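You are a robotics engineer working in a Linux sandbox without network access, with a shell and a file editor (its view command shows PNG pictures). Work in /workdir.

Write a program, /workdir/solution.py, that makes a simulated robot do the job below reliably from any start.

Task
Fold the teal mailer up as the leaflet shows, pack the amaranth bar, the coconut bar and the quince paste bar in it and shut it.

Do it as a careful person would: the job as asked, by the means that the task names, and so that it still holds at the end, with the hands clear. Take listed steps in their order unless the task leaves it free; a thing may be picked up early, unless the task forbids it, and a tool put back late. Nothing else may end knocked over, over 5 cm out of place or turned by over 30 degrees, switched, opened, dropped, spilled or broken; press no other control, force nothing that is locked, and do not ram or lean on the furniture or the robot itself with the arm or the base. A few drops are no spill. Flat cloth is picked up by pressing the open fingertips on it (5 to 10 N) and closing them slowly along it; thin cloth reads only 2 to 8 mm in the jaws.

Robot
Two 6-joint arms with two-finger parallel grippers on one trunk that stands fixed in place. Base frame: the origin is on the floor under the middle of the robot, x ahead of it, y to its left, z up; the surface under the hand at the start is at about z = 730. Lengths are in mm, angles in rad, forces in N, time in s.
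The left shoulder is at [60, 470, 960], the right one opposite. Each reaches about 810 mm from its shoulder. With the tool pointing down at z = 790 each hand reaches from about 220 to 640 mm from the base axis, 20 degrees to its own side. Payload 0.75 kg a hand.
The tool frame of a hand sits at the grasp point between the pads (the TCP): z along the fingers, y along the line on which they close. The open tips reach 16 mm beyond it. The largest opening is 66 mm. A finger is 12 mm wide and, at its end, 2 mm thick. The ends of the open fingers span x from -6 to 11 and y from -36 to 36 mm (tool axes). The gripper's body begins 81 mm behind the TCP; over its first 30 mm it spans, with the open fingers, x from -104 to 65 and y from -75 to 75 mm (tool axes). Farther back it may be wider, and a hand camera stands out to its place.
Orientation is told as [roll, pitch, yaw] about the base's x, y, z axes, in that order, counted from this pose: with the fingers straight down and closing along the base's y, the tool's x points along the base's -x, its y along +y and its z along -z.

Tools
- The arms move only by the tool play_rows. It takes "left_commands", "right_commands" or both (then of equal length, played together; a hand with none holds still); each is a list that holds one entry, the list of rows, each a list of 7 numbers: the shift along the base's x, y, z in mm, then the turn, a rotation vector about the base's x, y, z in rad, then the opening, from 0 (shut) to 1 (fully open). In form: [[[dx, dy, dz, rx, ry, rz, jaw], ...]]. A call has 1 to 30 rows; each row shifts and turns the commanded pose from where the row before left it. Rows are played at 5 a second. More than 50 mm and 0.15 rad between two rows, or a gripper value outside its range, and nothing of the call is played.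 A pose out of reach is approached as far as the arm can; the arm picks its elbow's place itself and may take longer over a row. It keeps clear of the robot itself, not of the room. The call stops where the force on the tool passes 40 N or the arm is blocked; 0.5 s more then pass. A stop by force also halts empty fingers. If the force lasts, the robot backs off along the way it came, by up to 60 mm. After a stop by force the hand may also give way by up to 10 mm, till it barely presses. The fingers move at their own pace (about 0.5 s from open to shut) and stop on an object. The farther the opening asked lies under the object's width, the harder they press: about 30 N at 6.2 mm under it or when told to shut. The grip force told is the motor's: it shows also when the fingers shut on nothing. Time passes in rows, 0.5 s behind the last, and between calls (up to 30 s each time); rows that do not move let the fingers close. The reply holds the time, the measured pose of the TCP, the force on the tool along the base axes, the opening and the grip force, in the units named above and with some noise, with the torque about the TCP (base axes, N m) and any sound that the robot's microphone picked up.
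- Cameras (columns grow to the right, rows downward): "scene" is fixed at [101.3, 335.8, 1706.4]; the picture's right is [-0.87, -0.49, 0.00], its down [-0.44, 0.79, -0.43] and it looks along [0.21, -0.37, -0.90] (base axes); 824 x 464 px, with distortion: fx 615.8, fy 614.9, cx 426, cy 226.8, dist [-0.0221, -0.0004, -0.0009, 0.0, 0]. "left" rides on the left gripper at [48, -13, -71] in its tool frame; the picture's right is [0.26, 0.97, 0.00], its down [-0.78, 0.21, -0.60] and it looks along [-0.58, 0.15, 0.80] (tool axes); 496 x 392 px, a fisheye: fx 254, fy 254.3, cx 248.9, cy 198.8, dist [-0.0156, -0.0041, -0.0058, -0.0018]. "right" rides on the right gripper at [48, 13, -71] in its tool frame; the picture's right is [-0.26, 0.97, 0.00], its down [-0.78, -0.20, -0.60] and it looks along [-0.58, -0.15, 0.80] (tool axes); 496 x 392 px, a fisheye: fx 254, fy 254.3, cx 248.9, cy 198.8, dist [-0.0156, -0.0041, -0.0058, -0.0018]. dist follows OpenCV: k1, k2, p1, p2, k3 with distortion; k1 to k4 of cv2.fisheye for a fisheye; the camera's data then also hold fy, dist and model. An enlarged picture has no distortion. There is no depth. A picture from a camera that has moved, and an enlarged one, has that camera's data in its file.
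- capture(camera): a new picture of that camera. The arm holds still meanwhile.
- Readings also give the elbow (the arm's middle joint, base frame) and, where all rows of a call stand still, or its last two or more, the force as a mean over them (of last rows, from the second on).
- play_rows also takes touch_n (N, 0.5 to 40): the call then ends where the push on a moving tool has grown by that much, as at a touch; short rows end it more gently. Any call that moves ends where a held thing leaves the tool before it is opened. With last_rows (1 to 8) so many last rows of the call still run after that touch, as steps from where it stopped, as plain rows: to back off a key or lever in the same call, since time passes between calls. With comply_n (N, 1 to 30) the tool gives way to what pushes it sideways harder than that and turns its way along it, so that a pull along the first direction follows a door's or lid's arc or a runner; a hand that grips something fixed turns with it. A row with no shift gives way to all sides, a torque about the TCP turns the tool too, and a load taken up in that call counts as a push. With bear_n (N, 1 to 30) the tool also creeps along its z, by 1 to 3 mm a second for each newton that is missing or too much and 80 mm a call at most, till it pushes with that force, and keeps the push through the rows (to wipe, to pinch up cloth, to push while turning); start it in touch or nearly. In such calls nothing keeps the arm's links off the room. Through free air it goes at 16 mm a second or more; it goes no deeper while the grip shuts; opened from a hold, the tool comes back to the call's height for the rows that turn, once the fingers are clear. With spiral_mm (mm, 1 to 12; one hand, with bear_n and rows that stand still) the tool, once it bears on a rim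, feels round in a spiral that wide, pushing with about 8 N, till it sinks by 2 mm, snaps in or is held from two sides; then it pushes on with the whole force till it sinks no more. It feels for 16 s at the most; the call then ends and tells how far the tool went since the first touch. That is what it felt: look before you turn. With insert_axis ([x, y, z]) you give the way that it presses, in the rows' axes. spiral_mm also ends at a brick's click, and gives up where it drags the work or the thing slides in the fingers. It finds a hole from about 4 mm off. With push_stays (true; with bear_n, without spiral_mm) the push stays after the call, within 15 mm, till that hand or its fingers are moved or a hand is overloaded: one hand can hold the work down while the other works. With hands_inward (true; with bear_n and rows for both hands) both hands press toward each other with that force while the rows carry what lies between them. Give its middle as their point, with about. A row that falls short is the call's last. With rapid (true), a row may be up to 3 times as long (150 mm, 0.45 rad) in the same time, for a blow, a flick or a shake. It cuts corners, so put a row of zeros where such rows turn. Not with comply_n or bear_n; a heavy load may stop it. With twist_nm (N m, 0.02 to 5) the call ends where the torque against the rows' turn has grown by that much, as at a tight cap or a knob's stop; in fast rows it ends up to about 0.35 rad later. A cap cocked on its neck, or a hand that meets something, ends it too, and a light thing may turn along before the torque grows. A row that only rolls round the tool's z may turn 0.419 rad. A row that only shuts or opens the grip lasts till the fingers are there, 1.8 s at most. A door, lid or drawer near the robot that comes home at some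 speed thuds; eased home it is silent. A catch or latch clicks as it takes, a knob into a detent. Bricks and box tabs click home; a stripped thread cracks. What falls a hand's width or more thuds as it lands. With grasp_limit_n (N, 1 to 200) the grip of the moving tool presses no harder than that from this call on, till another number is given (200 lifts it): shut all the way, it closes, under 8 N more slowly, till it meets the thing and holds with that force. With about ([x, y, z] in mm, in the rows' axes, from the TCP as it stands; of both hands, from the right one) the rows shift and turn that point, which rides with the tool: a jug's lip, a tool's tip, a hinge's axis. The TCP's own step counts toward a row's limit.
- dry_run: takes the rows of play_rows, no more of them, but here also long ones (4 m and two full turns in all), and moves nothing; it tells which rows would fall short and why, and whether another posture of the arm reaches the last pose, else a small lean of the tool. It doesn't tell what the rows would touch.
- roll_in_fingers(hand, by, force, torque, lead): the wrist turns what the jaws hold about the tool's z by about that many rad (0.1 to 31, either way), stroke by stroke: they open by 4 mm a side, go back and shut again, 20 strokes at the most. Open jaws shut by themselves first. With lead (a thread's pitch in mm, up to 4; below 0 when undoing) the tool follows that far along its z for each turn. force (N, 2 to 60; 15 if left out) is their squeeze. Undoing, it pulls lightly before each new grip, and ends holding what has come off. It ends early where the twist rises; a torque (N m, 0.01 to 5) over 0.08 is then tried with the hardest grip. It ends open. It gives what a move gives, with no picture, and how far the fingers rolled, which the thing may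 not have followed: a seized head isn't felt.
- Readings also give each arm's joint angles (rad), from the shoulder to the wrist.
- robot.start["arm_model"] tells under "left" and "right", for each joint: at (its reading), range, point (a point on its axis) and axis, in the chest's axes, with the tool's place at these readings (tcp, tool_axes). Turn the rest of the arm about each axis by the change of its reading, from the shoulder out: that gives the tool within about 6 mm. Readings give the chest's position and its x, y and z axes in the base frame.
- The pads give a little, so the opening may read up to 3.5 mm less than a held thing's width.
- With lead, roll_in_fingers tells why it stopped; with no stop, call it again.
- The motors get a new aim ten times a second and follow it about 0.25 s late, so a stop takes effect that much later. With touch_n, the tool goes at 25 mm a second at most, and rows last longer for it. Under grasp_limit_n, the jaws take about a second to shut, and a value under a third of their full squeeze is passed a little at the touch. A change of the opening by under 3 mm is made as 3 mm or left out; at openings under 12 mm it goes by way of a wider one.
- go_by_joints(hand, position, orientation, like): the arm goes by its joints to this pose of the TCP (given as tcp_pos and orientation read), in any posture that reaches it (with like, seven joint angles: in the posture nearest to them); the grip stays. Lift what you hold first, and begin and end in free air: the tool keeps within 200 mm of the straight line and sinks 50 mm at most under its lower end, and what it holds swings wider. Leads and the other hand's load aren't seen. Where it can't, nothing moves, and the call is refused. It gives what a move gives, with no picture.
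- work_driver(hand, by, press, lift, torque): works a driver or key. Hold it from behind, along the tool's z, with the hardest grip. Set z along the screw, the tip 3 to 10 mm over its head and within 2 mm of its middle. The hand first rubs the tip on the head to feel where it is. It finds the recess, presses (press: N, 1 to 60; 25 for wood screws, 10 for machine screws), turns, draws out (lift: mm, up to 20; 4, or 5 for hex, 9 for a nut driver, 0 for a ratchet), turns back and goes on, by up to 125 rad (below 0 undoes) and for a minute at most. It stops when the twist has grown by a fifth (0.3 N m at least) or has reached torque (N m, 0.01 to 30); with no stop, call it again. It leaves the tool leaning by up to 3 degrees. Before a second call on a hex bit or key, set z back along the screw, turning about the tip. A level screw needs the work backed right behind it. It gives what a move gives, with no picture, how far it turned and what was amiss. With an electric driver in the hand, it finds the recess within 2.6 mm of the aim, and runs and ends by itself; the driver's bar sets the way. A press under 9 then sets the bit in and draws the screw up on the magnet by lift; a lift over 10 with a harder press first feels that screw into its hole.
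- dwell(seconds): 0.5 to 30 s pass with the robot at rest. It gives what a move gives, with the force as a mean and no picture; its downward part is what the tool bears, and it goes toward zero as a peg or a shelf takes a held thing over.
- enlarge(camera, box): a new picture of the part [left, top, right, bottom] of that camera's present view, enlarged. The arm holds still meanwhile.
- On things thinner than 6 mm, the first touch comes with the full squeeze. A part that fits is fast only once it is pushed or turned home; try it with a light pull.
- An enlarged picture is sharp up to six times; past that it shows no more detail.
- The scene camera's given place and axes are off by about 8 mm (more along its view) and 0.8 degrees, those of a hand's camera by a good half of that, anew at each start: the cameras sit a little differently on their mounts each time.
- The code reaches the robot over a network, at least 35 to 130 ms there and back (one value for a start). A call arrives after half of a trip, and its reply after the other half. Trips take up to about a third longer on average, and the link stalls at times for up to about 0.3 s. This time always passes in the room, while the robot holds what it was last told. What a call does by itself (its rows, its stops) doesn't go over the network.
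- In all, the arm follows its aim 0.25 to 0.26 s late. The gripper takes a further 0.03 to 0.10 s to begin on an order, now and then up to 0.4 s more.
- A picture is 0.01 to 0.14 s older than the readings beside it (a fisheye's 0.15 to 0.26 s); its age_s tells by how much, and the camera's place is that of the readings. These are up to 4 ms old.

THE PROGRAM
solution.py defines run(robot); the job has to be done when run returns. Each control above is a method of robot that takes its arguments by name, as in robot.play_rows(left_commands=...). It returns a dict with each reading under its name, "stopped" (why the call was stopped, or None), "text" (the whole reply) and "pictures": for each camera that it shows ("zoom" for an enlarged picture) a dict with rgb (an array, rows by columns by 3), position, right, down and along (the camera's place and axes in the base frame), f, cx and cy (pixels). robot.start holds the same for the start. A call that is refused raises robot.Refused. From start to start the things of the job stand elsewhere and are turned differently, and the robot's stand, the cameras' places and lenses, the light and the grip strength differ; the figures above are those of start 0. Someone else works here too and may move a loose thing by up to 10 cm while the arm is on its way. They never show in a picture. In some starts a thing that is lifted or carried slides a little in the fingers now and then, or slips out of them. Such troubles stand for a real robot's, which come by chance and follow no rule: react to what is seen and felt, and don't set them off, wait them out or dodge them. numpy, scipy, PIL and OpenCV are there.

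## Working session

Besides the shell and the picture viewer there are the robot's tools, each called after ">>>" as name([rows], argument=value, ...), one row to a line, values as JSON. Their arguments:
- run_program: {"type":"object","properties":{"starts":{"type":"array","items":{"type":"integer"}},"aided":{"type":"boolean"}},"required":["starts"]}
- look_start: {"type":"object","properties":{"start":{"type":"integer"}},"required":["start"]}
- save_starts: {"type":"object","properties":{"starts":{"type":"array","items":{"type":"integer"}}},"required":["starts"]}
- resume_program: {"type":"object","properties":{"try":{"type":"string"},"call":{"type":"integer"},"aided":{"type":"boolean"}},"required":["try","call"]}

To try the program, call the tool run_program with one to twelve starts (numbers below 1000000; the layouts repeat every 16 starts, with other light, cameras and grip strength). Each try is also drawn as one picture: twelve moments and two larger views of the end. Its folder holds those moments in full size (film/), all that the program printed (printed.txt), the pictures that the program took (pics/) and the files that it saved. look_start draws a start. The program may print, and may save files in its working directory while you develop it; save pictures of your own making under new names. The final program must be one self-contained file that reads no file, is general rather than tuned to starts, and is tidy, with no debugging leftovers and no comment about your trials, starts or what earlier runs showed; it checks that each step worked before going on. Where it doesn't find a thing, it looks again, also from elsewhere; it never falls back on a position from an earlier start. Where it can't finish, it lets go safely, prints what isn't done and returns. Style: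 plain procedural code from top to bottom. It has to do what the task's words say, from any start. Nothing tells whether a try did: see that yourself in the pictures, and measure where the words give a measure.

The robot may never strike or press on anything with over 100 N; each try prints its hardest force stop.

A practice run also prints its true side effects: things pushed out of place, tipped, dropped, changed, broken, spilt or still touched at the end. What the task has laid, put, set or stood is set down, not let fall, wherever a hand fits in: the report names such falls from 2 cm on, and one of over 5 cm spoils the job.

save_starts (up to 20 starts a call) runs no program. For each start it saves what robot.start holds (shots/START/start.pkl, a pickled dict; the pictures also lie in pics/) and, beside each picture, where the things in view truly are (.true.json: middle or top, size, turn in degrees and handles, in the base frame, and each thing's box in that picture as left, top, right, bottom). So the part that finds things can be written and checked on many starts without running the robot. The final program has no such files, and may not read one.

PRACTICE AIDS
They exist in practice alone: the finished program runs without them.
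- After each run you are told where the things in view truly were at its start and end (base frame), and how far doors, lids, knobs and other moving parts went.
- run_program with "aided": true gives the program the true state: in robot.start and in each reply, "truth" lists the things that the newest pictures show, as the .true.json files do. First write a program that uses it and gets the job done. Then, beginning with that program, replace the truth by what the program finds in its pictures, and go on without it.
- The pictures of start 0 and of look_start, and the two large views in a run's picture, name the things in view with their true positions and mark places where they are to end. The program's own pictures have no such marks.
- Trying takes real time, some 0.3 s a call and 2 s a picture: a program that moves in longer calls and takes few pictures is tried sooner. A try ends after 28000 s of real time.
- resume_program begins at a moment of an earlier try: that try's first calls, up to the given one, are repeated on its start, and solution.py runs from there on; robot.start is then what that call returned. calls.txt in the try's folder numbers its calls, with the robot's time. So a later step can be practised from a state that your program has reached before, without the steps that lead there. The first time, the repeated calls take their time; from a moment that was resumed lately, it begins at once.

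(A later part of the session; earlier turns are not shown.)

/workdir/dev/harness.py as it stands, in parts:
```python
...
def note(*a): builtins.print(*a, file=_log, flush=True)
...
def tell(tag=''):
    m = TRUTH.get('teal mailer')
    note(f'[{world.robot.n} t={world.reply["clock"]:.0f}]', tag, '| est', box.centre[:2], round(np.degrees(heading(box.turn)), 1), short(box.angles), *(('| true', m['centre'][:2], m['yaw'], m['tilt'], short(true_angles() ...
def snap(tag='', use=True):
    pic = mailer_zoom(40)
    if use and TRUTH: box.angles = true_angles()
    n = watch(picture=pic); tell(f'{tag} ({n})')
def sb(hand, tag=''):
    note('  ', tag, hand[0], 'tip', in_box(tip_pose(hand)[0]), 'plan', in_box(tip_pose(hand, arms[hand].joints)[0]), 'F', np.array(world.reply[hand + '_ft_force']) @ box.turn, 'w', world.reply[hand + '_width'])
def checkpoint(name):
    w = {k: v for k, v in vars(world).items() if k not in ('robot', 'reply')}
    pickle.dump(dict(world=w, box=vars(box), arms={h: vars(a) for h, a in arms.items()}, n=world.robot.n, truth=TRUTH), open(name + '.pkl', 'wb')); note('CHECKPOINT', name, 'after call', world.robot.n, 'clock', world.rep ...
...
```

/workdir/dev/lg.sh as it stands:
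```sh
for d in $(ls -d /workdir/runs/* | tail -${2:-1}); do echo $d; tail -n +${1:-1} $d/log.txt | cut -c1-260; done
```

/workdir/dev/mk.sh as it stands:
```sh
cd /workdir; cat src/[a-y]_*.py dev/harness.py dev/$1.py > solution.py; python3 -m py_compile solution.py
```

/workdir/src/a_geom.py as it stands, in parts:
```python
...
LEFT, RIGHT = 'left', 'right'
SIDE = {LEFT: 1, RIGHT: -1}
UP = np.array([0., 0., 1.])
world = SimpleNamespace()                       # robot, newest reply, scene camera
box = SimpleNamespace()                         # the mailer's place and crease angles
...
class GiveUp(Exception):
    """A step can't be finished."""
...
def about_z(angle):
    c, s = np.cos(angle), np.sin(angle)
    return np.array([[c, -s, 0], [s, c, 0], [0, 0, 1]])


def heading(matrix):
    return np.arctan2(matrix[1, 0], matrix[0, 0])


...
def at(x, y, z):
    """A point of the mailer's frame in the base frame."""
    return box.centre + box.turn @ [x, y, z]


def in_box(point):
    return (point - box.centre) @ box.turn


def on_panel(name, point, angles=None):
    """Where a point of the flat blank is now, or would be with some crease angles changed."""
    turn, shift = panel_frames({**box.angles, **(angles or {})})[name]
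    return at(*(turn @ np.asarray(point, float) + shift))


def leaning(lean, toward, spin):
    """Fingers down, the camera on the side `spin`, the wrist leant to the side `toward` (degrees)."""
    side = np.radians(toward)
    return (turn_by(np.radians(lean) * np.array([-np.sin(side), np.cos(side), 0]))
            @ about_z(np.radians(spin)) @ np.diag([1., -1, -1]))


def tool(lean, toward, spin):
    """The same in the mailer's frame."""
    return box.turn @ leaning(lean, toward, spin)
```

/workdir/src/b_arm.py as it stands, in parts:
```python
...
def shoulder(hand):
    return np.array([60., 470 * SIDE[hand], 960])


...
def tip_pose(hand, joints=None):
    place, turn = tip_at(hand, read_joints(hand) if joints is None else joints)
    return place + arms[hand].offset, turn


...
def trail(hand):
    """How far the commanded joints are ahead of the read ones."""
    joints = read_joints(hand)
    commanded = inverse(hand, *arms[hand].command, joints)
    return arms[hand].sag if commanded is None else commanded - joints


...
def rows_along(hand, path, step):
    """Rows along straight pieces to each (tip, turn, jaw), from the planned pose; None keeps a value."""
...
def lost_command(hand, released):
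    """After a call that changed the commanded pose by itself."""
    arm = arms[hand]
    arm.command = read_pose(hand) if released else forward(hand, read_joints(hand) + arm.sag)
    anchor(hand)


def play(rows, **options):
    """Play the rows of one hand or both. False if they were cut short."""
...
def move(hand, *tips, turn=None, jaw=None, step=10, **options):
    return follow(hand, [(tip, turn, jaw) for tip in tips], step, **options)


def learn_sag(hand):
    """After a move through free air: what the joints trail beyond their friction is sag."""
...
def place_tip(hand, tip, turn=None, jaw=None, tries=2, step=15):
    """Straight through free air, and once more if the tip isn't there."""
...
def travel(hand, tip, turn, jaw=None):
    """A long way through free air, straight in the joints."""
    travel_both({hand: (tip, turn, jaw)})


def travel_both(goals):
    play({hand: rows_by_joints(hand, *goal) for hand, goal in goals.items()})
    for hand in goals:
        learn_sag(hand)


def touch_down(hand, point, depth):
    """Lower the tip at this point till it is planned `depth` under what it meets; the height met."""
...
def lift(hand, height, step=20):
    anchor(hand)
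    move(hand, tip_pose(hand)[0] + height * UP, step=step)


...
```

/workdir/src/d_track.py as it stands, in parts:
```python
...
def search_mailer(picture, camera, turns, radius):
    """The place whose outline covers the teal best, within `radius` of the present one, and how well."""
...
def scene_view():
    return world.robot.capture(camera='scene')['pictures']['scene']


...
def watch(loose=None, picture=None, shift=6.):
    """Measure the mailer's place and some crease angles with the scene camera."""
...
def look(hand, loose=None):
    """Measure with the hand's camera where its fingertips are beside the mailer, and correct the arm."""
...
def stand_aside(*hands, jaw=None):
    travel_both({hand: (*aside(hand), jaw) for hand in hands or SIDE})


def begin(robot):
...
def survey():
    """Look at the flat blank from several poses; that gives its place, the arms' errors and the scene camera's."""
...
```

>>> run_program(starts=[6,15,8,10], aided=true)

```text
start 6: the program ran to its end; ended at 28 s after 18 calls; force stops 0; side effects: none; picture: runs/016_start6/film.png
truly, at the start (base frame, mm): teal mailer middle [335.0, -59.0, 731.0], turned -71.0 degrees; amaranth bar middle [461.0, 186.0, 738.0], turned 88.0 degrees; teal mailer inside top [339.0, -57.0, 733.0], turned -71.0 degrees; coconut bar middle [308.0, 216.0, 738.0], turned -100.0 degrees; quince paste bar middle [589.0, 168.0, 738.0], turned 136.0 degrees; teal mailer right outer wall middle [372.0, -166.0, 731.0], turned to -0.0 degrees (shut 90.0, open 0.0); teal mailer front wall middle [259.0, -85.0, 731.0], turned to 0.0 degrees (shut 90.0, open 0.0); teal mailer right front ear middle [294.0, -181.0, 731.0], turned to -0.0 degrees (shut 90.0, open 0.0); teal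 mailer right wall top middle [383.0, -197.0, 731.0], turned to -0.0 degrees (shut 90.0, open 0.0); teal mailer back wall middle [412.0, -32.0, 731.0], turned to -0.0 degrees (shut 90.0, open 0.0); teal mailer right back ear middle [444.0, -130.0, 731.0], turned to 0.0 degrees (shut 90.0, open 0.0); teal mailer right inner wall middle [393.0, -227.0, 731.0], turned to -0.0 degrees (shut 90.0, open 0.0); teal mailer left outer wall middle [299.0, 48.0, 731.0], turned to -0.0 degrees (shut 90.0, open 0.0); teal mailer left front ear middle [227.0, 12.0, 731.0], turned to -0.0 degrees (shut 90.0, open 0.0); teal mailer left back ear middle [377.0, 64.0, 731.0], turned to 0.0 degrees (shut 90.0, open 0.0); teal mailer lid middle [487.0, -6.0, 731.0], turned to -0.0 degrees (shut 90.0, open 0.0)
truly, at the end (base frame, mm): teal mailer middle [335.0, -59.0, 731.0], turned -71.0 degrees; amaranth bar middle [461.0, 186.0, 738.0], turned 88.0 degrees; teal mailer inside top [339.0, -57.0, 733.0], turned -71.0 degrees; coconut bar middle [308.0, 216.0, 738.0], turned -100.0 degrees; quince paste bar middle [589.0, 168.0, 738.0], turned 136.0 degrees; folded t-shirt middle [383.0, -385.0, 761.0], turned -89.0 degrees; folded t-shirt middle [375.0, -393.0, 740.0], turned -91.0 degrees; teal mailer right inner wall middle [393.0, -227.0, 731.0], turned to -0.0 degrees (shut 90.0, open 0.0); teal mailer right wall top middle [383.0, -197.0, 731.0], turned to -0.0 degrees (shut 90.0, open 0.0); teal mailer right front ear middle [294.0, -181.0, 731.0], turned to -0.0 degrees (shut 90.0, open 0.0); teal mailer right outer wall middle [372.0, -166.0, 731.0], turned to -0.0 degrees (shut 90.0, open 0.0); teal mailer left inner wall middle [278.0, 109.0, 731.0], turned to -0.0 degrees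 (shut 90.0, open 0.0); teal mailer left wall top middle [288.0, 79.0, 731.0], turned to -0.0 degrees (shut 90.0, open 0.0); teal mailer left back ear middle [377.0, 64.0, 731.0], turned to 0.0 degrees (shut 90.0, open 0.0); teal mailer left lid wing middle [457.0, 82.0, 731.0], turned to 0.0 degrees (shut 90.0, open 0.0); teal mailer right back ear middle [444.0, -130.0, 731.0], turned to 0.0 degrees (shut 90.0, open 0.0)
truly, parts that move: teal mailer right outer wall turns from 90 (shut) to 0 (open) degrees: -0 at the start, -0 to -0 on the way, -0 at the end; teal mailer front wall turns from 90 (shut) to 0 (open) degrees: 0 at the start, 0 to 0 on the way, 0 at the end; teal mailer right front ear turns from 90 (shut) to 0 (open) degrees: -0 at the start, -0 to -0 on the way, -0 at the end; teal mailer right wall top turns from 90 (shut) to 0 (open) degrees: -0 at the start, -0 to -0 on the way, -0 at the end; teal mailer back wall turns from 90 (shut) to 0 (open) degrees: -0 at the start, -0 to -0 on the way, -0 at the end; teal mailer right back ear turns from 90 (shut) to 0 (open) degrees: 0 at the start, 0 to 0 on the way, 0 at the end; teal mailer right inner wall turns from 90 (shut) to 0 (open) degrees: -0 at the start, -0 to -0 on the way, -0 at the end; teal mailer left outer wall turns from 90 (shut) to 0 (open) degrees: -0 at the start, -0 to -0 on the way, -0 at the end

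start 15: the program ran to its end; ended at 28 s after 18 calls; force stops 0; side effects: none; picture: runs/016_start15/film.png
truly, at the start (base frame, mm): teal mailer middle [295.0, -44.0, 731.0], turned -120.0 degrees; amaranth bar middle [446.0, 205.0, 738.0], turned -85.0 degrees; teal mailer inside top [299.0, -46.0, 733.0], turned -120.0 degrees; coconut bar middle [249.0, 225.0, 738.0], turned -98.0 degrees; quince paste bar middle [563.0, 185.0, 738.0], turned 134.0 degrees; teal mailer front wall middle [225.0, -5.0, 731.0], turned to 0.0 degrees (shut 90.0, open 0.0); teal mailer back wall middle [366.0, -85.0, 731.0], turned to -0.0 degrees (shut 90.0, open 0.0); teal mailer left outer wall middle [351.0, 54.0, 731.0], turned to -0.0 degrees (shut 90.0, open 0.0); teal mailer left inner wall middle [383.0, 110.0, 731.0], turned to -0.0 degrees (shut 90.0, open 0.0); teal mailer left front ear middle [277.0, 84.0, 731.0], turned to -0.0 degrees (shut 90.0, open 0.0); teal mailer right outer wall middle [239.0, -143.0, 731.0], turned to -0.0 degrees (shut 90.0, open 0.0); teal mailer left back ear middle [415.0, 5.0, 731.0], turned to 0.0 degrees (shut 90.0, open 0.0); teal mailer right front ear middle [175.0, -94.0, 731.0], turned to -0.0 degrees (shut 90.0, open 0.0); teal mailer left wall top middle [368.0, 82.0, 731.0], turned to -0.0 degrees (shut 90.0, open 0.0); teal mailer right back ear middle [314.0, -173.0, 731.0], turned to 0.0 degrees (shut 90.0, open 0.0); teal mailer right wall top middle [223.0, -171.0, 731.0], turned to -0.0 degrees (shut 90.0, open 0.0)
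truly, at the end (base frame, mm): teal mailer middle [295.0, -44.0, 731.0], turned -120.0 degrees; amaranth bar middle [446.0, 205.0, 738.0], turned -85.0 degrees; teal mailer inside top [299.0, -46.0, 733.0], turned -120.0 degrees; coconut bar middle [249.0, 225.0, 738.0], turned -98.0 degrees; quince paste bar middle [563.0, 185.0, 738.0], turned 134.0 degrees; folded t-shirt middle [333.0, -385.0, 761.0], turned -89.0 degrees; folded t-shirt middle [325.0, -393.0, 740.0], turned -91.0 degrees; teal mailer right lid wing middle [389.0, -205.0, 731.0], turned to 0.0 degrees (shut 90.0, open 0.0); teal mailer left inner wall middle [383.0, 110.0, 731.0], turned to -0.0 degrees (shut 90.0, open 0.0); teal mailer right back ear middle [314.0, -173.0, 731.0], turned to 0.0 degrees (shut 90.0, open 0.0); teal mailer left wall top middle [368.0, 82.0, 731.0], turned to -0.0 degrees (shut 90.0, open 0.0); teal mailer left front ear middle [277.0, 84.0, 731.0], turned to -0.0 degrees (shut 90.0, open 0.0); teal mailer right inner wall middle [207.0, -199.0, 731.0], turned to -0.0 degrees (shut 90.0, open 0.0); teal mailer right wall top middle [223.0, -171.0, 731.0], turned to -0.0 degrees (shut 90.0, open 0.0); teal mailer left outer wall middle [351.0, 54.0, 731.0], turned to -0.0 degrees (shut 90.0, open 0.0); teal mailer lid middle [435.0, -124.0, 731.0], turned to -0.0 degrees (shut 90.0, open 0.0)
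truly, parts that move: teal mailer front wall turns from 90 (shut) to 0 (open) degrees: 0 at the start, 0 to 0 on the way, 0 at the end; teal mailer back wall turns from 90 (shut) to 0 (open) degrees: -0 at the start, -0 to -0 on the way, -0 at the end; teal mailer left outer wall turns from 90 (shut) to 0 (open) degrees: -0 at the start, -0 to -0 on the way, -0 at the end; teal mailer left inner wall turns from 90 (shut) to 0 (open) degrees: -0 at the start, -0 to -0 on the way, -0 at the end; teal mailer left front ear turns from 90 (shut) to 0 (open) degrees: -0 at the start, -0 to -0 on the way, -0 at the end; teal mailer right outer wall turns from 90 (shut) to 0 (open) degrees: -0 at the start, -0 to -0 on the way, -0 at the end; teal mailer left back ear turns from 90 (shut) to 0 (open) degrees: 0 at the start, 0 to 0 on the way, 0 at the end; teal mailer right front ear turns from 90 (shut) to 0 (open) degrees: -0 at the start, -0 to -0 on the way, -0 at the end

start 8: the program ran to its end; ended at 28 s after 18 calls; force stops 0; side effects: none; picture: runs/016_start8/film.png
truly, at the start (base frame, mm): teal mailer middle [353.0, -95.0, 731.0], turned -106.0 degrees; amaranth bar middle [435.0, 161.0, 738.0], turned -10.0 degrees; teal mailer inside top [357.0, -96.0, 733.0], turned -106.0 degrees; coconut bar middle [302.0, 189.0, 738.0], turned 3.0 degrees; quince paste bar middle [572.0, 83.0, 738.0], turned -107.0 degrees; teal mailer back wall middle [432.0, -117.0, 731.0], turned to -0.0 degrees (shut 90.0, open 0.0); teal mailer right back ear middle [402.0, -215.0, 731.0], turned to 0.0 degrees (shut 90.0, open 0.0); teal mailer left back ear middle [458.0, -18.0, 731.0], turned to 0.0 degrees (shut 90.0, open 0.0); teal mailer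 lid middle [508.0, -138.0, 731.0], turned to -0.0 degrees (shut 90.0, open 0.0); teal mailer right outer wall middle [323.0, -204.0, 731.0], turned to -0.0 degrees (shut 90.0, open 0.0); teal mailer left outer wall middle [384.0, 14.0, 731.0], turned to -0.0 degrees (shut 90.0, open 0.0); teal mailer front wall middle [276.0, -74.0, 731.0], turned to 0.0 degrees (shut 90.0, open 0.0); teal mailer right lid wing middle [483.0, -229.0, 731.0], turned to 0.0 degrees (shut 90.0, open 0.0); teal mailer left lid wing middle [533.0, -48.0, 731.0], turned to 0.0 degrees (shut 90.0, open 0.0); teal mailer right wall top middle [314.0, -236.0, 731.0], turned to -0.0 degrees (shut 90.0, open 0.0); teal mailer left wall top middle [393.0, 45.0, 731.0], turned to -0.0 degrees (shut 90.0, open 0.0)
truly, at the end (base frame, mm): teal mailer middle [353.0, -95.0, 731.0], turned -106.0 degrees; amaranth bar middle [435.0, 161.0, 738.0], turned -10.0 degrees; teal mailer inside top [357.0, -96.0, 733.0], turned -106.0 degrees; coconut bar middle [302.0, 189.0, 738.0], turned 3.0 degrees; quince paste bar middle [572.0, 83.0, 738.0], turned -107.0 degrees; folded t-shirt middle [383.0, -435.0, 761.0], turned -89.0 degrees; teal mailer right inner wall middle [306.0, -267.0, 731.0], turned to -0.0 degrees (shut 90.0, open 0.0); teal mailer right wall top middle [314.0, -236.0, 731.0], turned to -0.0 degrees (shut 90.0, open 0.0); folded t-shirt middle [375.0, -443.0, 740.0], turned -91.0 degrees; teal mailer right back ear middle [402.0, -215.0, 731.0], turned to 0.0 degrees (shut 90.0, open 0.0); teal mailer right outer wall middle [323.0, -204.0, 731.0], turned to -0.0 degrees (shut 90.0, open 0.0); teal mailer right lid wing middle [483.0, -229.0, 731.0], turned to 0.0 degrees (shut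 90.0, open 0.0); teal mailer right front ear middle [249.0, -173.0, 731.0], turned to -0.0 degrees (shut 90.0, open 0.0); teal mailer left inner wall middle [401.0, 76.0, 731.0], turned to -0.0 degrees (shut 90.0, open 0.0); teal mailer back wall middle [432.0, -117.0, 731.0], turned to -0.0 degrees (shut 90.0, open 0.0); teal mailer left wall top middle [393.0, 45.0, 731.0], turned to -0.0 degrees (shut 90.0, open 0.0)
truly, parts that move: teal mailer back wall turns from 90 (shut) to 0 (open) degrees: -0 at the start, -0 to -0 on the way, -0 at the end; teal mailer right back ear turns from 90 (shut) to 0 (open) degrees: 0 at the start, 0 to 0 on the way, 0 at the end; teal mailer left back ear turns from 90 (shut) to 0 (open) degrees: 0 at the start, 0 to 0 on the way, 0 at the end; teal mailer lid turns from 90 (shut) to 0 (open) degrees: -0 at the start, -0 to -0 on the way, -0 at the end; teal mailer right outer wall turns from 90 (shut) to 0 (open) degrees: -0 at the start, -0 to -0 on the way, -0 at the end; teal mailer left outer wall turns from 90 (shut) to 0 (open) degrees: -0 at the start, -0 to -0 on the way, -0 at the end; teal mailer front wall turns from 90 (shut) to 0 (open) degrees: 0 at the start, 0 to 0 on the way, 0 at the end; teal mailer right lid wing turns from 90 (shut) to 0 (open) degrees: 0 at the start, 0 to 0 on the way, 0 at the end

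start 10: the program ran to its end; ended at 27 s after 18 calls; force stops 0; side effects: none; picture: runs/016_start10/film.png
truly, at the start (base frame, mm): teal mailer middle [424.0, -62.0, 731.0], turned 160.0 degrees; amaranth bar middle [550.0, 112.0, 738.0], turned -71.0 degrees; teal mailer inside top [423.0, -66.0, 733.0], turned 160.0 degrees; coconut bar middle [402.0, 129.0, 738.0], turned 141.0 degrees; quince paste bar middle [631.0, 82.0, 738.0], turned 107.0 degrees; teal mailer right back ear middle [301.0, -102.0, 731.0], turned to 0.0 degrees (shut 90.0, open 0.0); teal mailer back wall middle [397.0, -138.0, 731.0], turned to -0.0 degrees (shut 90.0, open 0.0); teal mailer right outer wall middle [318.0, -23.0, 731.0], turned to -0.0 degrees (shut 90.0, open 0.0); teal mailer right lid wing middle [281.0, -181.0, 731.0], turned to 0.0 degrees (shut 90.0, open 0.0); teal mailer right wall top middle [288.0, -12.0, 731.0], turned to -0.0 degrees (shut 90.0, open 0.0); teal mailer lid middle [369.0, -213.0, 731.0], turned to -0.0 degrees (shut 90.0, open 0.0); teal mailer right inner wall middle [258.0, -1.0, 731.0], turned to -0.0 degrees (shut 90.0, open 0.0); teal mailer right front ear middle [356.0, 48.0, 731.0], turned to -0.0 degrees (shut 90.0, open 0.0); teal mailer front wall middle [452.0, 14.0, 731.0], turned to 0.0 degrees (shut 90.0, open 0.0); teal mailer left back ear middle [493.0, -172.0, 731.0], turned to 0.0 degrees (shut 90.0, open 0.0); teal mailer tuck flap middle [343.0, -284.0, 731.0], turned to -0.0 degrees (shut 90.0, open 0.0)
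truly, at the end (base frame, mm): teal mailer middle [424.0, -62.0, 731.0], turned 160.0 degrees; amaranth bar middle [550.0, 112.0, 738.0], turned -71.0 degrees; teal mailer inside top [423.0, -66.0, 733.0], turned 160.0 degrees; coconut bar middle [402.0, 129.0, 738.0], turned 141.0 degrees; quince paste bar middle [631.0, 82.0, 738.0], turned 107.0 degrees; teal mailer tuck flap middle [343.0, -284.0, 731.0], turned to -0.0 degrees (shut 90.0, open 0.0); teal mailer lid middle [369.0, -213.0, 731.0], turned to -0.0 degrees (shut 90.0, open 0.0); folded t-shirt middle [383.0, -485.0, 761.0], turned -89.0 degrees; teal mailer left lid wing middle [457.0, -245.0, 731.0], turned to 0.0 degrees (shut 90.0, open 0.0); teal mailer right lid wing middle [281.0, -181.0, 731.0], turned to 0.0 degrees (shut 90.0, open 0.0); folded t-shirt middle [375.0, -493.0, 740.0], turned -91.0 degrees; teal mailer back wall middle [397.0, -138.0, 731.0], turned to -0.0 degrees (shut 90.0, open 0.0); teal mailer left back ear middle [493.0, -172.0, 731.0], turned to 0.0 degrees (shut 90.0, open 0.0); teal mailer right front ear middle [356.0, 48.0, 731.0], turned to -0.0 degrees (shut 90.0, open 0.0); teal mailer right back ear middle [301.0, -102.0, 731.0], turned to 0.0 degrees (shut 90.0, open 0.0); teal mailer front wall middle [452.0, 14.0, 731.0], turned to 0.0 degrees (shut 90.0, open 0.0)
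truly, parts that move: teal mailer right back ear turns from 90 (shut) to 0 (open) degrees: 0 at the start, 0 to 0 on the way, 0 at the end; teal mailer back wall turns from 90 (shut) to 0 (open) degrees: -0 at the start, -0 to -0 on the way, -0 at the end; teal mailer right outer wall turns from 90 (shut) to 0 (open) degrees: -0 at the start, -0 to -0 on the way, -0 at the end; teal mailer right lid wing turns from 90 (shut) to 0 (open) degrees: 0 at the start, 0 to 0 on the way, 0 at the end; teal mailer right wall top turns from 90 (shut) to 0 (open) degrees: -0 at the start, -0 to -0 on the way, -0 at the end; teal mailer lid turns from 90 (shut) to 0 (open) degrees: -0 at the start, -0 to -0 on the way, -0 at the end; teal mailer right inner wall turns from 90 (shut) to 0 (open) degrees: -0 at the start, -0 to -0 on the way, -0 at the end; teal mailer right front ear turns from 90 (shut) to 0 (open) degrees: -0 at the start, -0 to -0 on the way, -0 at the end
```

```bash
sh /workdir/dev/lg.sh 1 4
```

```text
/workdir/runs/016_start10
scene 1.050055617352614 309 [0.2 0.2 0.6 0.  0.  0. ]
survey left 180 [0.4 0.3 0.6]
survey left 187 [0.6 0.4 0.3]
survey left 137 [0.5 0.3 0.5]
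survey right 160 [0.4 0.5 0.4]
survey right 127 [0.8 0.5 0.3]
survey right 121 [0.5 0.3 0.6]
left [ 14.3   0.9  -1.3 -26.4 -53.5  23. ] [-0.8 -0.3 -0.3  0.1 -0.2 -0.1] [-0.4  0.4  0.1  0.1  0.4 -0.2  0.2 -0.3 -0.2  0.3 -0.   0.3  0.2 -0.   0.1 -0.3 -0.1 -0.2]
right [ -7.4   0.8  -2.7   3.4  -0.6 -45.4] [ 0.8  0.3  0.3 -0.   0.2 -0.2] [ 0.1 -1.1 -0.1  0.4 -0.4  0.  -0.2  0.2  0.2 -0.6  0.7 -0.  -0.   0.6 -0.1  0.3 -0.3 -0.1]
[18 t=27] survey (315) | est [428.6 -63.5] 158.8  | true [424.0, -62.0] 160.0 0 
CHECKPOINT c0 after call 18 clock 26.8
/workdir/runs/016_start15
scene 1.1208545918367347 273 [0.2 0.5 1.7 0.  0.  0. ]
survey left 182 [0.3 0.3 0.6]
survey left 178 [0.6 0.5 0.6]
survey left 140 [0.3 0.4 0.9]
survey right 208 [0.3 0.2 0.7]
survey right 168 [0.6 0.7 0.5]
survey right 157 [0.4 0.2 0.7]
left [ 24.7   4.6  -0.9 -71.5 -26.9  -4.4] [-0.8 -1.6 -0.1  0.2 -0.3  0. ] [ 0.2  0.5  0.   0.1  0.6  0.1 -0.1 -0.1  0.1 -0.1 -0.2  0.1 -0.1 -0.2 -0.1 -0.2 -0.  -0.3]
right [ -3.7   3.   -1.4 -16.7  20.1  21. ] [ 0.8  1.6  0.7  0.2  0.3 -0.3] [ 0.3 -0.9  0.   0.5  0.1  0.1 -0.3  0.3  0.  -0.6 -0.1 -0.1 -0.1  0.3 -0.1  0.8 -0.   0.1]
[18 t=28] survey (271) | est [296.7 -44.9] -120.2  | true [295.0, -44.0] -120.0 0 
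CHECKPOINT c0 after call 18 clock 27.6
/workdir/runs/016_start6
scene 1.118288991556476 335 [0.2 0.2 0.8 0.  0.  0. ]
survey left 200 [0.4 0.2 0.7]
survey left 143 [0.7 0.9 0.6]
survey left 145 [0.5 0.2 0.6]
survey right 202 [0.3 0.2 0.5]
survey right 183 [0.5 0.4 0.3]
survey right 154 [0.3 0.3 0.6]
left [-10.6  -1.1   4.6  30.6 -24.4 -13.2] [ 0.7 -0.2  0.9  0.3  0.3 -0.3] [ 0.4  1.  -0.1  0.1 -0.1  0.1 -0.6 -0.4 -0.1 -0.2 -0.   0.1  0.1 -0.3  0.  -0.3  0.  -0.1]
right [  6.6   0.9  -1.6 -30.7 -12.4 -27.3] [-0.7  0.2 -0.7 -0.1  0.3  0.1] [ 0.1 -0.3  0.2  0.   0.2  0.   0.1  0.   0.  -0.5  0.3 -0.2 -0.1  0.3 -0.1  0.4 -0.2  0.1]
[18 t=28] survey (337) | est [339.4 -61.1] -70.9  | true [335.0, -59.0] -71.0 0 
CHECKPOINT c0 after call 18 clock 28.0
/workdir/runs/016_start8
scene 0.8483359746434231 258 [1.2 0.8 1.1 0.  0.  0. ]
survey left 180 [0.3 0.2 0.6]
survey left 173 [0.5 0.4 0.4]
survey left 140 [0.3 0.4 0.7]
survey right 223 [0.4 0.2 0.5]
survey right 142 [0.9 0.8 0.7]
survey right 153 [0.6 0.2 0.5]
left [-1.7  1.4 -4.   7.2 -7.8 12.5] [ 0.5 -1.1  0.1 -0.3 -0.3  0. ] [ 0.1  0.5  0.2 -0.1  0.3  0.1 -0.1 -0.  -0.2  0.1 -0.1  0.  -0.1 -0.3 -0.  -0.1 -0.2 -0.2]
right [ 13.3   1.2   1.2 -56.7  -8.6 -26.7] [-0.5  1.1  0.4  0.3  0.2 -0.3] [-0.  -1.  -0.   0.5  0.   0.2 -0.1  0.4 -0.  -0.5  0.5 -0.2  0.2  0.3  0.   0.4 -0.2  0.1]
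[18 t=28] survey (265) | est [356.3 -98.4] -105.7  | true [353.0, -95.0] -106.0 0 
CHECKPOINT c0 after call 18 clock 27.5
```

```bash
cd /workdir/src; cat > e_drag.py <<'E'

# ---------------------------------------------------------------- moving the mailer on the table

FACING = -np.pi / 2                             # the lid points away from the robot
PLATFORM = 262.                                 # nearer than this the hands meet the robot's platform
PRESS_SPOTS = [(-178, 0), (178, 0), (-113, 0), (113, 0), (0, 236), (0, 160), (-50, -82), (50, -82), (0, 0)]


def reach_left(hand, tip, turn):
    """How much farther the arm could stretch from this pose."""
    return 600 - np.linalg.norm(tip - 217 * turn[:, 2] - shoulder(hand))


def pressing_turn(hand, tips):
    """The least outward lean at which the hand reaches all these places; None if there is none."""
    for lean in (18, 24, 30, 36):
        turn = leaning(lean, 100 * SIDE[hand], 180 - 40 * SIDE[hand])
        if min(reach_left(hand, tip, turn) for tip in tips) > 12 and min(tip[0] for tip in tips) > PLATFORM + 15:
            return turn
    return None


def drag_plan(centre, angle, spots):
    """For each hand a spot to press, its way and the hand's turn, to slide the mailer to a new place."""
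    parts = np.linspace(0, 1, int(max(np.linalg.norm(centre - box.centre) / 9, abs(angle) / .05)) + 2)
    ways = [np.array([box.centre + (centre - box.centre) * part + about_z(angle * part) @ box.turn @ [*spot, 0]
                      for part in parts]) for spot in spots]
    usable = {hand: [(way, turn) for way in ways for turn in [pressing_turn(hand, way)] if turn is not None]
              for hand in SIDE}
    pairs = [(np.linalg.norm(a[0][0] - b[0][0]), {LEFT: a, RIGHT: b}) for a in usable[LEFT] for b in usable[RIGHT]
             if (a[0] - b[0])[:, 1].min() > 110 and np.linalg.norm(a[0][0] - b[0][0]) > 175]
    return max(pairs, key=lambda pair: pair[0])[1] if pairs else None


def drag(plan):
    travel_both({hand: (way[0] + 45 * UP, turn, 0) for hand, (way, turn) in plan.items()})
    play({hand: rows_along(hand, [(way[0] + 1.5 * UP, None, None)], 12) for hand, (way, _) in plan.items()})
    rows = {hand: [[0.] * 7] * 6 + [[*map(float, shift), 0., 0., 0., 0.] for shift in np.diff(way, axis=0)]
            for hand, (way, _) in plan.items()}
    play(rows, bear_n=7)
    for hand in SIDE:
        sb(hand, 'dragged'); note('   way end', in_box(plan[hand][0][-1]), 'trail', trail(hand) * 1e3)
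        lost_command(hand, False)
    play({hand: rows_along(hand, [(tip_pose(hand)[0] + 45 * UP, None, None)], 15) for hand in SIDE})
    for hand in SIDE:
        learn_sag(hand)


def find_again(radius, turn):
    box.centre, box.turn, quality = search_mailer(scene_view(), world.scene_camera,
                                                  np.radians(np.arange(-turn, turn + 1, 3)), radius)
    return watch()


def slide_to(x, y, spots=PRESS_SPOTS, near=6, square=2):
    """Slide the mailer, lid away from the robot, to this place, with a fingertip of each hand on it."""
    goal = np.array([x, y, box.centre[2]])
    for _ in range(7):
        angle = (FACING - heading(box.turn) + np.pi) % (2 * np.pi) - np.pi
        if np.linalg.norm(goal - box.centre) < near and abs(angle) < np.radians(square):
            return
        for turned, shifted in ((1, 1), (.5, 0), (.3, 0), (.5, .5), (0, 1), (.15, 0)):
            centre = box.centre + shifted * (goal - box.centre)
            plan = drag_plan(centre, turned * angle, spots) if abs(turned * angle) < 1 else None
            if plan:
                break
        else:
            raise GiveUp('the mailer lies where the hands can not slide it')
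        drag(plan)
        box.centre, box.turn = centre, about_z(turned * angle) @ box.turn
        tell(f'aimed {turned} {shifted}')
        find_again(80, 30)
        tell('dragged')
    raise GiveUp('the mailer does not slide to the working place')

E
cat > /workdir/dev/f2.py <<'E'
def hold(hand, spot, turn, depth=5):
    travel(hand, at(*spot, 45), turn, 0)
    place_tip(hand, at(*spot, 10), tries=1)
    touch_down(hand, at(*spot, 1.5), depth); sb(hand, 'hold')
def carry(hand, name, edge, out, turn, top=60):
    edge, out = np.array([*edge, 0.]), np.array([*out, 0.])
    travel(hand, at(*(edge + 12 * out + 45 * UP)), turn, 0); look(hand)
    place_tip(hand, at(*(edge + 11 * out + 6 * UP)))
    z = touch_down(hand, at(*(edge + 11 * out - 1.5 * UP)), 2.5) - box.centre[2]; sb(hand, 'table')
    move(hand, at(*(edge - 3 * out + (z - 1) * UP)), step=4); sb(hand, 'in')
    move(hand, *[on_panel(name, edge - 2 * out, {name: a}) for a in np.arange(10, top + 1, 10)], step=8); sb(hand, 'up'); snap('carried')
    move(hand, on_panel(name, edge + 25 * out, {name: top})); snap('released')
def body(robot):
    begin(robot); survey(); slide_to(310, -65); checkpoint('c1')
    stand_aside(RIGHT)
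    hold(LEFT, (0, 150), tool(28, 210, -60))
    carry(RIGHT, 'tuck', (20, 262.9), (0, 1), tool(25, -20, -150))
    lift(LEFT, 50); hold(LEFT, (-150, 0), tool(20, 180, -90), 4); checkpoint('c2')
    turn = tool(38, 0, -30)
    def P(a, x=55, off=-6): return on_panel('tuck', (x, 247, off), {'back': a, 'tuck': 25})
    travel(RIGHT, P(0, 95) + 40 * UP, turn); look(RIGHT); place_tip(RIGHT, P(0, 90, -10)); move(RIGHT, P(0, 52, -10)); sb(RIGHT); snap('under')
    for a in (20, 40, 70, 100):
        move(RIGHT, *[P(b, 52) for b in np.linspace(a - 20, a, 4)]); snap(f'back {a}')
    move(RIGHT, *[P(b, 52) for b in np.linspace(100, 50, 8)]); snap('back down')
    move(RIGHT, *[P(b, 52) for b in np.linspace(50, 25, 5)]); snap('back down')
    move(RIGHT, P(25, 100)); snap('free'); checkpoint('c3')
E
sh /workdir/dev/mk.sh f2
```

```text
(no output)
```

>>> run_program(starts=[6,15], aided=true)

```text
start 6: the program ran to its end; ended at 77 s after 59 calls; force stops 1, the hardest at 42 N; side effects: none; picture: runs/017_start6/film.png
truly, at the start (base frame, mm): teal mailer middle [335.0, -59.0, 731.0], turned -71.0 degrees; amaranth bar middle [461.0, 186.0, 738.0], turned 88.0 degrees; teal mailer inside top [339.0, -57.0, 733.0], turned -71.0 degrees; coconut bar middle [308.0, 216.0, 738.0], turned -100.0 degrees; quince paste bar middle [589.0, 168.0, 738.0], turned 136.0 degrees; teal mailer right outer wall middle [372.0, -166.0, 731.0], turned to -0.0 degrees (shut 90.0, open 0.0); teal mailer front wall middle [259.0, -85.0, 731.0], turned to 0.0 degrees (shut 90.0, open 0.0); teal mailer right front ear middle [294.0, -181.0, 731.0], turned to -0.0 degrees (shut 90.0, open 0.0); teal mailer right wall top middle [383.0, -197.0, 731.0], turned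 to -0.0 degrees (shut 90.0, open 0.0); teal mailer back wall middle [412.0, -32.0, 731.0], turned to -0.0 degrees (shut 90.0, open 0.0); teal mailer right back ear middle [444.0, -130.0, 731.0], turned to 0.0 degrees (shut 90.0, open 0.0); teal mailer right inner wall middle [393.0, -227.0, 731.0], turned to -0.0 degrees (shut 90.0, open 0.0); teal mailer left outer wall middle [299.0, 48.0, 731.0], turned to -0.0 degrees (shut 90.0, open 0.0); teal mailer left front ear middle [227.0, 12.0, 731.0], turned to -0.0 degrees (shut 90.0, open 0.0); teal mailer left back ear middle [377.0, 64.0, 731.0], turned to 0.0 degrees (shut 90.0, open 0.0); teal mailer lid middle [487.0, -6.0, 731.0], turned to -0.0 degrees (shut 90.0, open 0.0)
truly, at the end (base frame, mm): teal mailer middle [311.0, -61.0, 732.0], turned -88.0 degrees; amaranth bar middle [461.0, 186.0, 738.0], turned 88.0 degrees; teal mailer inside top [315.0, -61.0, 733.0], turned -88.0 degrees; coconut bar middle [308.0, 216.0, 738.0], turned -100.0 degrees; quince paste bar middle [589.0, 168.0, 738.0], turned 136.0 degrees; teal mailer left inner wall middle [305.0, 116.0, 731.0], turned to 0.1 degrees (shut 90.0, open 0.0); teal mailer right inner wall middle [317.0, -239.0, 732.0], turned to 0.0 degrees (shut 90.0, open 0.0); teal mailer left wall top middle [306.0, 84.0, 732.0], turned to -0.1 degrees (shut 90.0, open 0.0); teal mailer right wall top middle [316.0, -207.0, 732.0], turned to -0.0 degrees (shut 90.0, open 0.0); teal mailer left outer wall middle [307.0, 51.0, 732.0], turned to 0.0 degrees (shut 90.0, open 0.0); teal mailer right outer wall middle [315.0, -174.0, 732.0], turned to 0.0 degrees (shut 90.0, open 0.0); teal mailer left back ear middle [387.0, 44.0, 732.0], turned to 0.0 degrees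 (shut 90.0, open 0.0); teal mailer left front ear middle [228.0, 38.0, 732.0], turned to 0.0 degrees (shut 90.0, open 0.0); teal mailer right front ear middle [235.0, -167.0, 732.0], turned to 0.0 degrees (shut 90.0, open 0.0); teal mailer right back ear middle [394.0, -161.0, 732.0], turned to 0.0 degrees (shut 90.0, open 0.0); folded t-shirt middle [383.0, -385.0, 761.0], turned -89.0 degrees
truly, parts that move: teal mailer right outer wall turns from 90 (shut) to 0 (open) degrees: -0 at the start, -0 to -0 on the way, 0 at the end; teal mailer front wall turns from 90 (shut) to 0 (open) degrees: 0 at the start, 0 to 0 on the way, 0 at the end; teal mailer right front ear turns from 90 (shut) to 0 (open) degrees: -0 at the start, -0 to -0 on the way, 0 at the end; teal mailer right wall top turns from 90 (shut) to 0 (open) degrees: -0 at the start, -0.2 to -0 on the way, -0 at the end; teal mailer back wall turns from 90 (shut) to 0 (open) degrees: -0 at the start, -0 to -0 on the way, -0 at the end; teal mailer right back ear turns from 90 (shut) to 0 (open) degrees: 0 at the start, 0 to 0 on the way, 0 at the end; teal mailer right inner wall turns from 90 (shut) to 0 (open) degrees: -0 at the start, -0 to 0.2 on the way, 0 at the end; teal mailer left outer wall turns from 90 (shut) to 0 (open) degrees: -0 at the start, -0 to -0 on the way, 0 at the end

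start 15: the program ran to its end; ended at 113 s after 74 calls; force stops 0; side effects: gift box left side is still touched; picture: runs/017_start15/film.png
truly, at the start (base frame, mm): teal mailer middle [295.0, -44.0, 731.0], turned -120.0 degrees; amaranth bar middle [446.0, 205.0, 738.0], turned -85.0 degrees; teal mailer inside top [299.0, -46.0, 733.0], turned -120.0 degrees; coconut bar middle [249.0, 225.0, 738.0], turned -98.0 degrees; quince paste bar middle [563.0, 185.0, 738.0], turned 134.0 degrees; teal mailer front wall middle [225.0, -5.0, 731.0], turned to 0.0 degrees (shut 90.0, open 0.0); teal mailer back wall middle [366.0, -85.0, 731.0], turned to -0.0 degrees (shut 90.0, open 0.0); teal mailer left outer wall middle [351.0, 54.0, 731.0], turned to -0.0 degrees (shut 90.0, open 0.0); teal mailer left inner wall middle [383.0, 110.0, 731.0], turned to -0.0 degrees (shut 90.0, open 0.0); teal mailer left front ear middle [277.0, 84.0, 731.0], turned to -0.0 degrees (shut 90.0, open 0.0); teal mailer right outer wall middle [239.0, -143.0, 731.0], turned to -0.0 degrees (shut 90.0, open 0.0); teal mailer left back ear middle [415.0, 5.0, 731.0], turned to 0.0 degrees (shut 90.0, open 0.0); teal mailer right front ear middle [175.0, -94.0, 731.0], turned to -0.0 degrees (shut 90.0, open 0.0); teal mailer left wall top middle [368.0, 82.0, 731.0], turned to -0.0 degrees (shut 90.0, open 0.0); teal mailer right back ear middle [314.0, -173.0, 731.0], turned to 0.0 degrees (shut 90.0, open 0.0); teal mailer right wall top middle [223.0, -171.0, 731.0], turned to -0.0 degrees (shut 90.0, open 0.0)
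truly, at the end (base frame, mm): teal mailer middle [317.0, -69.0, 732.0], turned -91.0 degrees; amaranth bar middle [446.0, 205.0, 738.0], turned -85.0 degrees; teal mailer inside top [321.0, -69.0, 733.0], turned -91.0 degrees; coconut bar middle [249.0, 225.0, 738.0], turned -98.0 degrees; quince paste bar middle [563.0, 185.0, 738.0], turned 134.0 degrees; teal mailer left wall top middle [318.0, 77.0, 731.0], turned to 0.5 degrees (shut 90.0, open 0.0); teal mailer left inner wall middle [319.0, 109.0, 732.0], turned to 0.0 degrees (shut 90.0, open 0.0); teal mailer left outer wall middle [318.0, 44.0, 731.0], turned to -0.0 degrees (shut 90.0, open 0.0); teal mailer left back ear middle [398.0, 32.0, 732.0], turned to 0.0 degrees (shut 90.0, open 0.0); teal mailer left front ear middle [238.0, 34.0, 732.0], turned to 0.0 degrees (shut 90.0, open 0.0); teal mailer right lid wing middle [477.0, -164.0, 732.0], turned to 0.0 degrees (shut 90.0, open 0.0); teal mailer tuck flap middle [553.0, -72.0, 732.0], turned to 0.0 degrees (shut 90.0, open 0.0); teal mailer lid middle [477.0, -71.0, 732.0], turned to -0.0 degrees (shut 90.0, open 0.0); teal mailer left lid wing middle [479.0, 23.0, 732.0], turned to 0.0 degrees (shut 90.0, open 0.0); teal mailer back wall middle [398.0, -70.0, 732.0], turned to 0.0 degrees (shut 90.0, open 0.0); teal mailer front wall middle [236.0, -68.0, 732.0], turned to 0.0 degrees (shut 90.0, open 0.0)
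truly, parts that move: teal mailer front wall turns from 90 (shut) to 0 (open) degrees: 0 at the start, 0 to 0 on the way, 0 at the end; teal mailer back wall turns from 90 (shut) to 0 (open) degrees: -0 at the start, -0 to -0 on the way, 0 at the end; teal mailer left outer wall turns from 90 (shut) to 0 (open) degrees: -0 at the start, -0.1 to -0 on the way, -0 at the end; teal mailer left inner wall turns from 90 (shut) to 0 (open) degrees: -0 at the start, -0 to 0.1 on the way, 0 at the end; teal mailer left front ear turns from 90 (shut) to 0 (open) degrees: -0 at the start, -0 to -0 on the way, 0 at the end; teal mailer right outer wall turns from 90 (shut) to 0 (open) degrees: -0 at the start, -0 to -0 on the way, 0 at the end; teal mailer left back ear turns from 90 (shut) to 0 (open) degrees: 0 at the start, 0 to 0 on the way, 0 at the end; teal mailer right front ear turns from 90 (shut) to 0 (open) degrees: -0 at the start, -0 to -0 on the way, 0 at the end
```

```bash
sh /workdir/dev/lg.sh 10 2
```

```text
/workdir/runs/017_start15
   dragged l tip [-144.2  -52.1    1.6] plan [-178.    -0.     1.5] F [-3.3  7.  10.4] w 0.0
   way end [-143.   -67.6    0. ] trail [-103.7  113.8 -245.1 -137.6  174.6   44.1]
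   dragged r tip [-108.5  233.1    2.5] plan [  0.  236.    1.5] F [ 9.4 -2.9  5.8] w 0.0
   way end [-107.7  225.8    0. ] trail [ -87.7 -326.2  706.2   95.8 -341.9 -238.4]
[21 t=37] aimed 1 1 | est [310. -65.] -90.0  | true [302.0, -65.0] -98.0 0 
[23 t=37] dragged | est [302.8 -65.2] -98.5  | true [302.0, -65.0] -98.0 0 
   dragged l tip [-176.5   -6.7    1.4] plan [-178.    -0.     1.5] F [1.9 7.8 8.3] w 0.0
   way end [-177.3  -19.2    0. ] trail [-34.   24.4 -82.2 -31.6  43.6   6.4]
   dragged r tip [-29.6 247.5   2.3] plan [ -0.  236.    1.5] F [ 9.3 -5.7  8. ] w 0.0
   way end [-36.2 240.5   0. ] trail [ -29.7 -138.8  277.3   18.5 -150.8  -67. ]
[27 t=44] aimed 1 1 | est [310. -65.] -90.0  | true [313.0, -68.0] -92.0 0 
[29 t=44] dragged | est [314.2 -68.6] -92.6  | true [313.0, -68.0] -92.0 0 
   dragged l tip [-178.4   -3.5    1.5] plan [-178.    -0.     1.5] F [3.8 7.6 6.4] w 0.0
   way end [-181.2  -12.6    0. ] trail [-36.9  19.4 -92.2 -18.6  32.   -0.7]
   dragged r tip [176.3  -3.5   2.2] plan [178.    0.    1.5] F [ 3.5 -6.8 10.9] w 0.0
   way end [174.4   3.8   0. ] trail [-30.7 -43.2   3.6 -12.3 -25.4  -4.3]
[33 t=53] aimed 1 1 | est [310. -65.] -90.0  | true [314.0, -68.0] -91.0 0 
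[35 t=53] dragged | est [314.8 -68. ] -91.8  | true [314.0, -68.0] -91.0 0 
CHECKPOINT c1 after call 35 clock 52.8
   hold l tip [ -3.6 149.9   1. ] plan [  0.  150.   -3.5] F [-9.1 -6.7  4.9] w 0.0
look right 54 [1.1 0.6 1. ] moved [-3.6 -0.4  0.5] offset [0. 0. 0.]
   table r tip [ 18.3 274.2   1.1] plan [ 20.  273.9  -4. ] F [ 5.8 -7.2  4.7] w 0.0
   in r tip [ 19.1 263.2   3.1] plan [ 20.  259.9   0.1] F [-4.   9.  -1.6] w 0.0
   up r tip [ 15.5 237.4  46.1] plan [ 20.  235.5  44.1] F [-4.8  6.7 -2.1] w 0.0
[47 t=72] carried (245) | est [316.  -70.5] -92.2  | true [315.0, -70.0] -92.0 0 
[49 t=73] released (251) | est [316.  -70.5] -92.3  | true [315.0, -70.0] -92.0 0 
   hold l tip [-140.4    1.3    0.1] plan [-150.    -0.    -4.3] F [-1.2 -3.1 22.3] w 0.0
CHECKPOINT c2 after call 54 clock 81.1
look right 131 [0.9 0.5 0.8] moved [4.9 0.8 0.6] offset [-1.  -0.2  0. ]
    r tip [ 59.9 254.    3.5] plan [ 52.  247.8   6.6] F [ 6.9 -4.8  2.8] w 0.0
[60 t=90] under (292) | est [317.1 -69.8] -91.3  | true [316.0, -69.0] -91.0 0 
[62 t=93] back 20 (295) | est [317.9 -69.7] -91.1  | true [317.0, -69.0] -91.0 0 
[64 t=96] back 40 (290) | est [317.9 -69.7] -91.1  | true [317.0, -69.0] -91.0 0 
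[66 t=99] back 70 (290) | est [317.9 -69.7] -91.1  | true [317.0, -69.0] -91.0 0 
[68 t=103] back 100 (261) | est [317.8 -69.6] -91.1  | true [317.0, -69.0] -91.0 0 
[70 t=108] back down (291) | est [317.9 -69.7] -91.1  | true [317.0, -69.0] -91.0 0 
[72 t=111] back down (293) | est [317.9 -69.7] -91.1  | true [317.0, -69.0] -91.0 0 
[74 t=113] free (292) | est [317.9 -69.7] -91.1  | true [317.0, -69.0] -91.0 0 
CHECKPOINT c3 after call 74 clock 113.1
/workdir/runs/017_start6
   dragged l tip [-170.6   25.7    2.7] plan [-178.     0.     1.5] F [-6.1 -4.9  7.7] w 0.0
   way end [-174.    29.5    0. ] trail [ 68.5  -1.7  26.8 -50.6 -38.6 107. ]
   dragged r tip [162.8 -69.3   2.7] plan [178.    0.    1.5] F [4.5 9.3 9.1] w 0.0
   way end [162.6 -86.6   0. ] trail [ -68.   150.4 -310.  -380.2  152.5  320.5]
[21 t=36] aimed 1 1 | est [310. -65.] -90.0  | true [317.0, -61.0] -84.0 0 
[23 t=36] dragged | est [320.3 -63.2] -84.0  | true [317.0, -61.0] -84.0 0 
   dragged l tip [-179.3    0.     2.7] plan [-178.    -0.     1.5] F [-5.2 -6.   9.7] w 0.0
   way end [-176.3    8.1    0. ] trail [ 13.8   5.4   0.9   2.7 -14.2  13.3]
   dragged r tip [178.8 -14.    2.3] plan [178.   -0.    1.5] F [0.8 8.  6.7] w 0.0
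   way end [177.8 -29.    0. ] trail [ -38.    41.9 -117.9 -130.8   42.    96.8]
[27 t=43] aimed 1 1 | est [310. -65.] -90.0  | true [312.0, -61.0] -86.0 0 
[29 t=43] dragged | est [315.1 -63.2] -86.2  | true [312.0, -61.0] -86.0 0 
   dragged l tip [-174.     3.2    2.4] plan [-178.    -0.     1.5] F [-5.9 -6.3 11.8] w 0.0
   way end [-176.1    6.5    0. ] trail [ 21.9 -22.5   4.1   6.  -15.2   6.7]
   dragged r tip [178.8  -2.1   2.4] plan [178.   -0.    1.5] F [0.4 8.6 8.8] w 0.0
   way end [179.1 -16.9   0. ] trail [ -30.5   27.7 -105.8 -100.6   13.7   75.2]
[33 t=50] aimed 1 1 | est [310. -65.] -90.0  | true [311.0, -63.0] -88.0 0 
[35 t=50] dragged | est [314.5 -65.3] -87.7  | true [311.0, -63.0] -88.0 0 
  TEXT 37 stops so far: 1, the hardest at 42 N
  TEXT 37 stopped in row 4 (right hand): the force on the tool passed its limit at 42 N (the readings are from after the stop); the commanded pose is now the measured one
CUT stopped in row 4 (right hand): the force on the tool passed its limit at 42 N (the readings are from after the stop); the commanded pose is now the measured one ['stops so far: 1, the hardest at 42 N', 'stopped in row 4 (right hand): the force on the tool 
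  TEXT 38 stops so far: 1, the hardest at 42 N
   dragged l tip [-176.    -0.6    2.4] plan [-177.1   -1.4    2.2] F [-7.3 -5.6 10. ] w 0.0
   way end [-178.4    2.6    0. ] trail [ 0.2 -1.   2.1 -3.5  2.7  8.9]
   dragged r tip [177.2  -1.8   2.6] plan [178.   -1.3   2.5] F [1.4 8.5 8.5] w 0.4
   way end [177.3 -11.6   0. ] trail [ -4.1   3.3 -12.8 -58.   19.6  45.4]
  TEXT 39 stops so far: 1, the hardest at 42 N
[39 t=57] aimed 1 1 | est [310. -65.] -90.0  | true [311.0, -62.0] -88.0 0 
[41 t=57] dragged | est [314.  -64.6] -87.9  | true [311.0, -62.0] -88.0 0 
  TEXT 42 stops so far: 1, the hardest at 42 N
  TEXT 43 stops so far: 1, the hardest at 42 N
  TEXT 44 stops so far: 1, the hardest at 42 N
   dragged l tip [-180.5   -2.2    2.5] plan [-178.     0.     1.5] F [-2.4 -2.7  7. ] w 0.0
   way end [-177.6    2.5    0. ] trail [ 26.3 -34.3  -5.9   8.9   6.4   7.7]
   dragged r tip [178.8   1.1   2.4] plan [178.    0.    1.5] F [-1.1  7.6  6.6] w 0.0
   way end [178.2 -10.6   0. ] trail [ -50.2   35.6 -133.1  -39.   -16.7   13.4]
  TEXT 45 stops so far: 1, the hardest at 42 N
[45 t=63] aimed 1 1 | est [310. -65.] -90.0  | true [310.0, -62.0] -88.0 0 
[47 t=63] dragged | est [314.  -64.7] -88.0  | true [310.0, -62.0] -88.0 0 
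  TEXT 48 stops so far: 1, the hardest at 42 N
  TEXT 49 stops so far: 1, the hardest at 42 N
  TEXT 50 stops so far: 1, the hardest at 42 N
   dragged l tip [-176.2   -1.     2.4] plan [-178.     0.     1.5] F [-3.3 -3.3  5.6] w 0.0
   way end [-177.8    2.3    0. ] trail [ 31.7 -52.9 -11.9   3.3  -2.1  17.4]
   dragged r tip [179.3   3.6   2.5] plan [178.    0.    1.5] F [ 2.8  5.4 11.4] w 0.0
   way end [178.  -10.3   0. ] trail [ -57.2   47.7 -161.2  -39.4  -13.3   14.4]
  TEXT 51 stops so far: 1, the hardest at 42 N
[51 t=70] aimed 1 1 | est [310. -65.] -90.0  | true [311.0, -62.0] -88.0 0 
[53 t=70] dragged | est [314.3 -64.6] -88.0  | true [311.0, -62.0] -88.0 0 
  TEXT 54 stops so far: 1, the hardest at 42 N
  TEXT 55 stops so far: 1, the hardest at 42 N
  TEXT 56 stops so far: 1, the hardest at 42 N
   dragged l tip [-175.1   -0.1    2.5] plan [-178.    -0.     1.5] F [-2.7 -4.6  5.9] w 0.0
   way end [-177.6    2.     0. ] trail [ 34.4 -53.6 -21.9  -4.   19.4  32.2]
   dragged r tip [178.2   3.4   2.4] plan [178.    0.    1.5] F [ 2.1  6.2 11.7] w 0.0
   way end [178.2 -10.6   0. ] trail [ -67.    53.7 -186.7  -52.5  -15.8   28.6]
  TEXT 57 stops so far: 1, the hardest at 42 N
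[57 t=76] aimed 1 1 | est [310. -65.] -90.0  | true [311.0, -61.0] -88.0 0 
[59 t=76] dragged | est [314.4 -63.8] -88.0  | true [311.0, -61.0] -88.0 0 
Traceback (most recent call last):
  File "solution.py", line 879, in run
    try: body(Spy(robot))
         ~~~~^^^^^^^^^^^^
  File "solution.py", line 896, in body
    begin(robot); survey(); slide_to(310, -65); checkpoint('c1')
                            ~~~~~~~~^^^^^^^^^^
  File "solution.py", line 830, in slide_to
    raise GiveUp('the mailer does not slide to the working place')
<run_path>.GiveUp: the mailer does not slide to the working place
```

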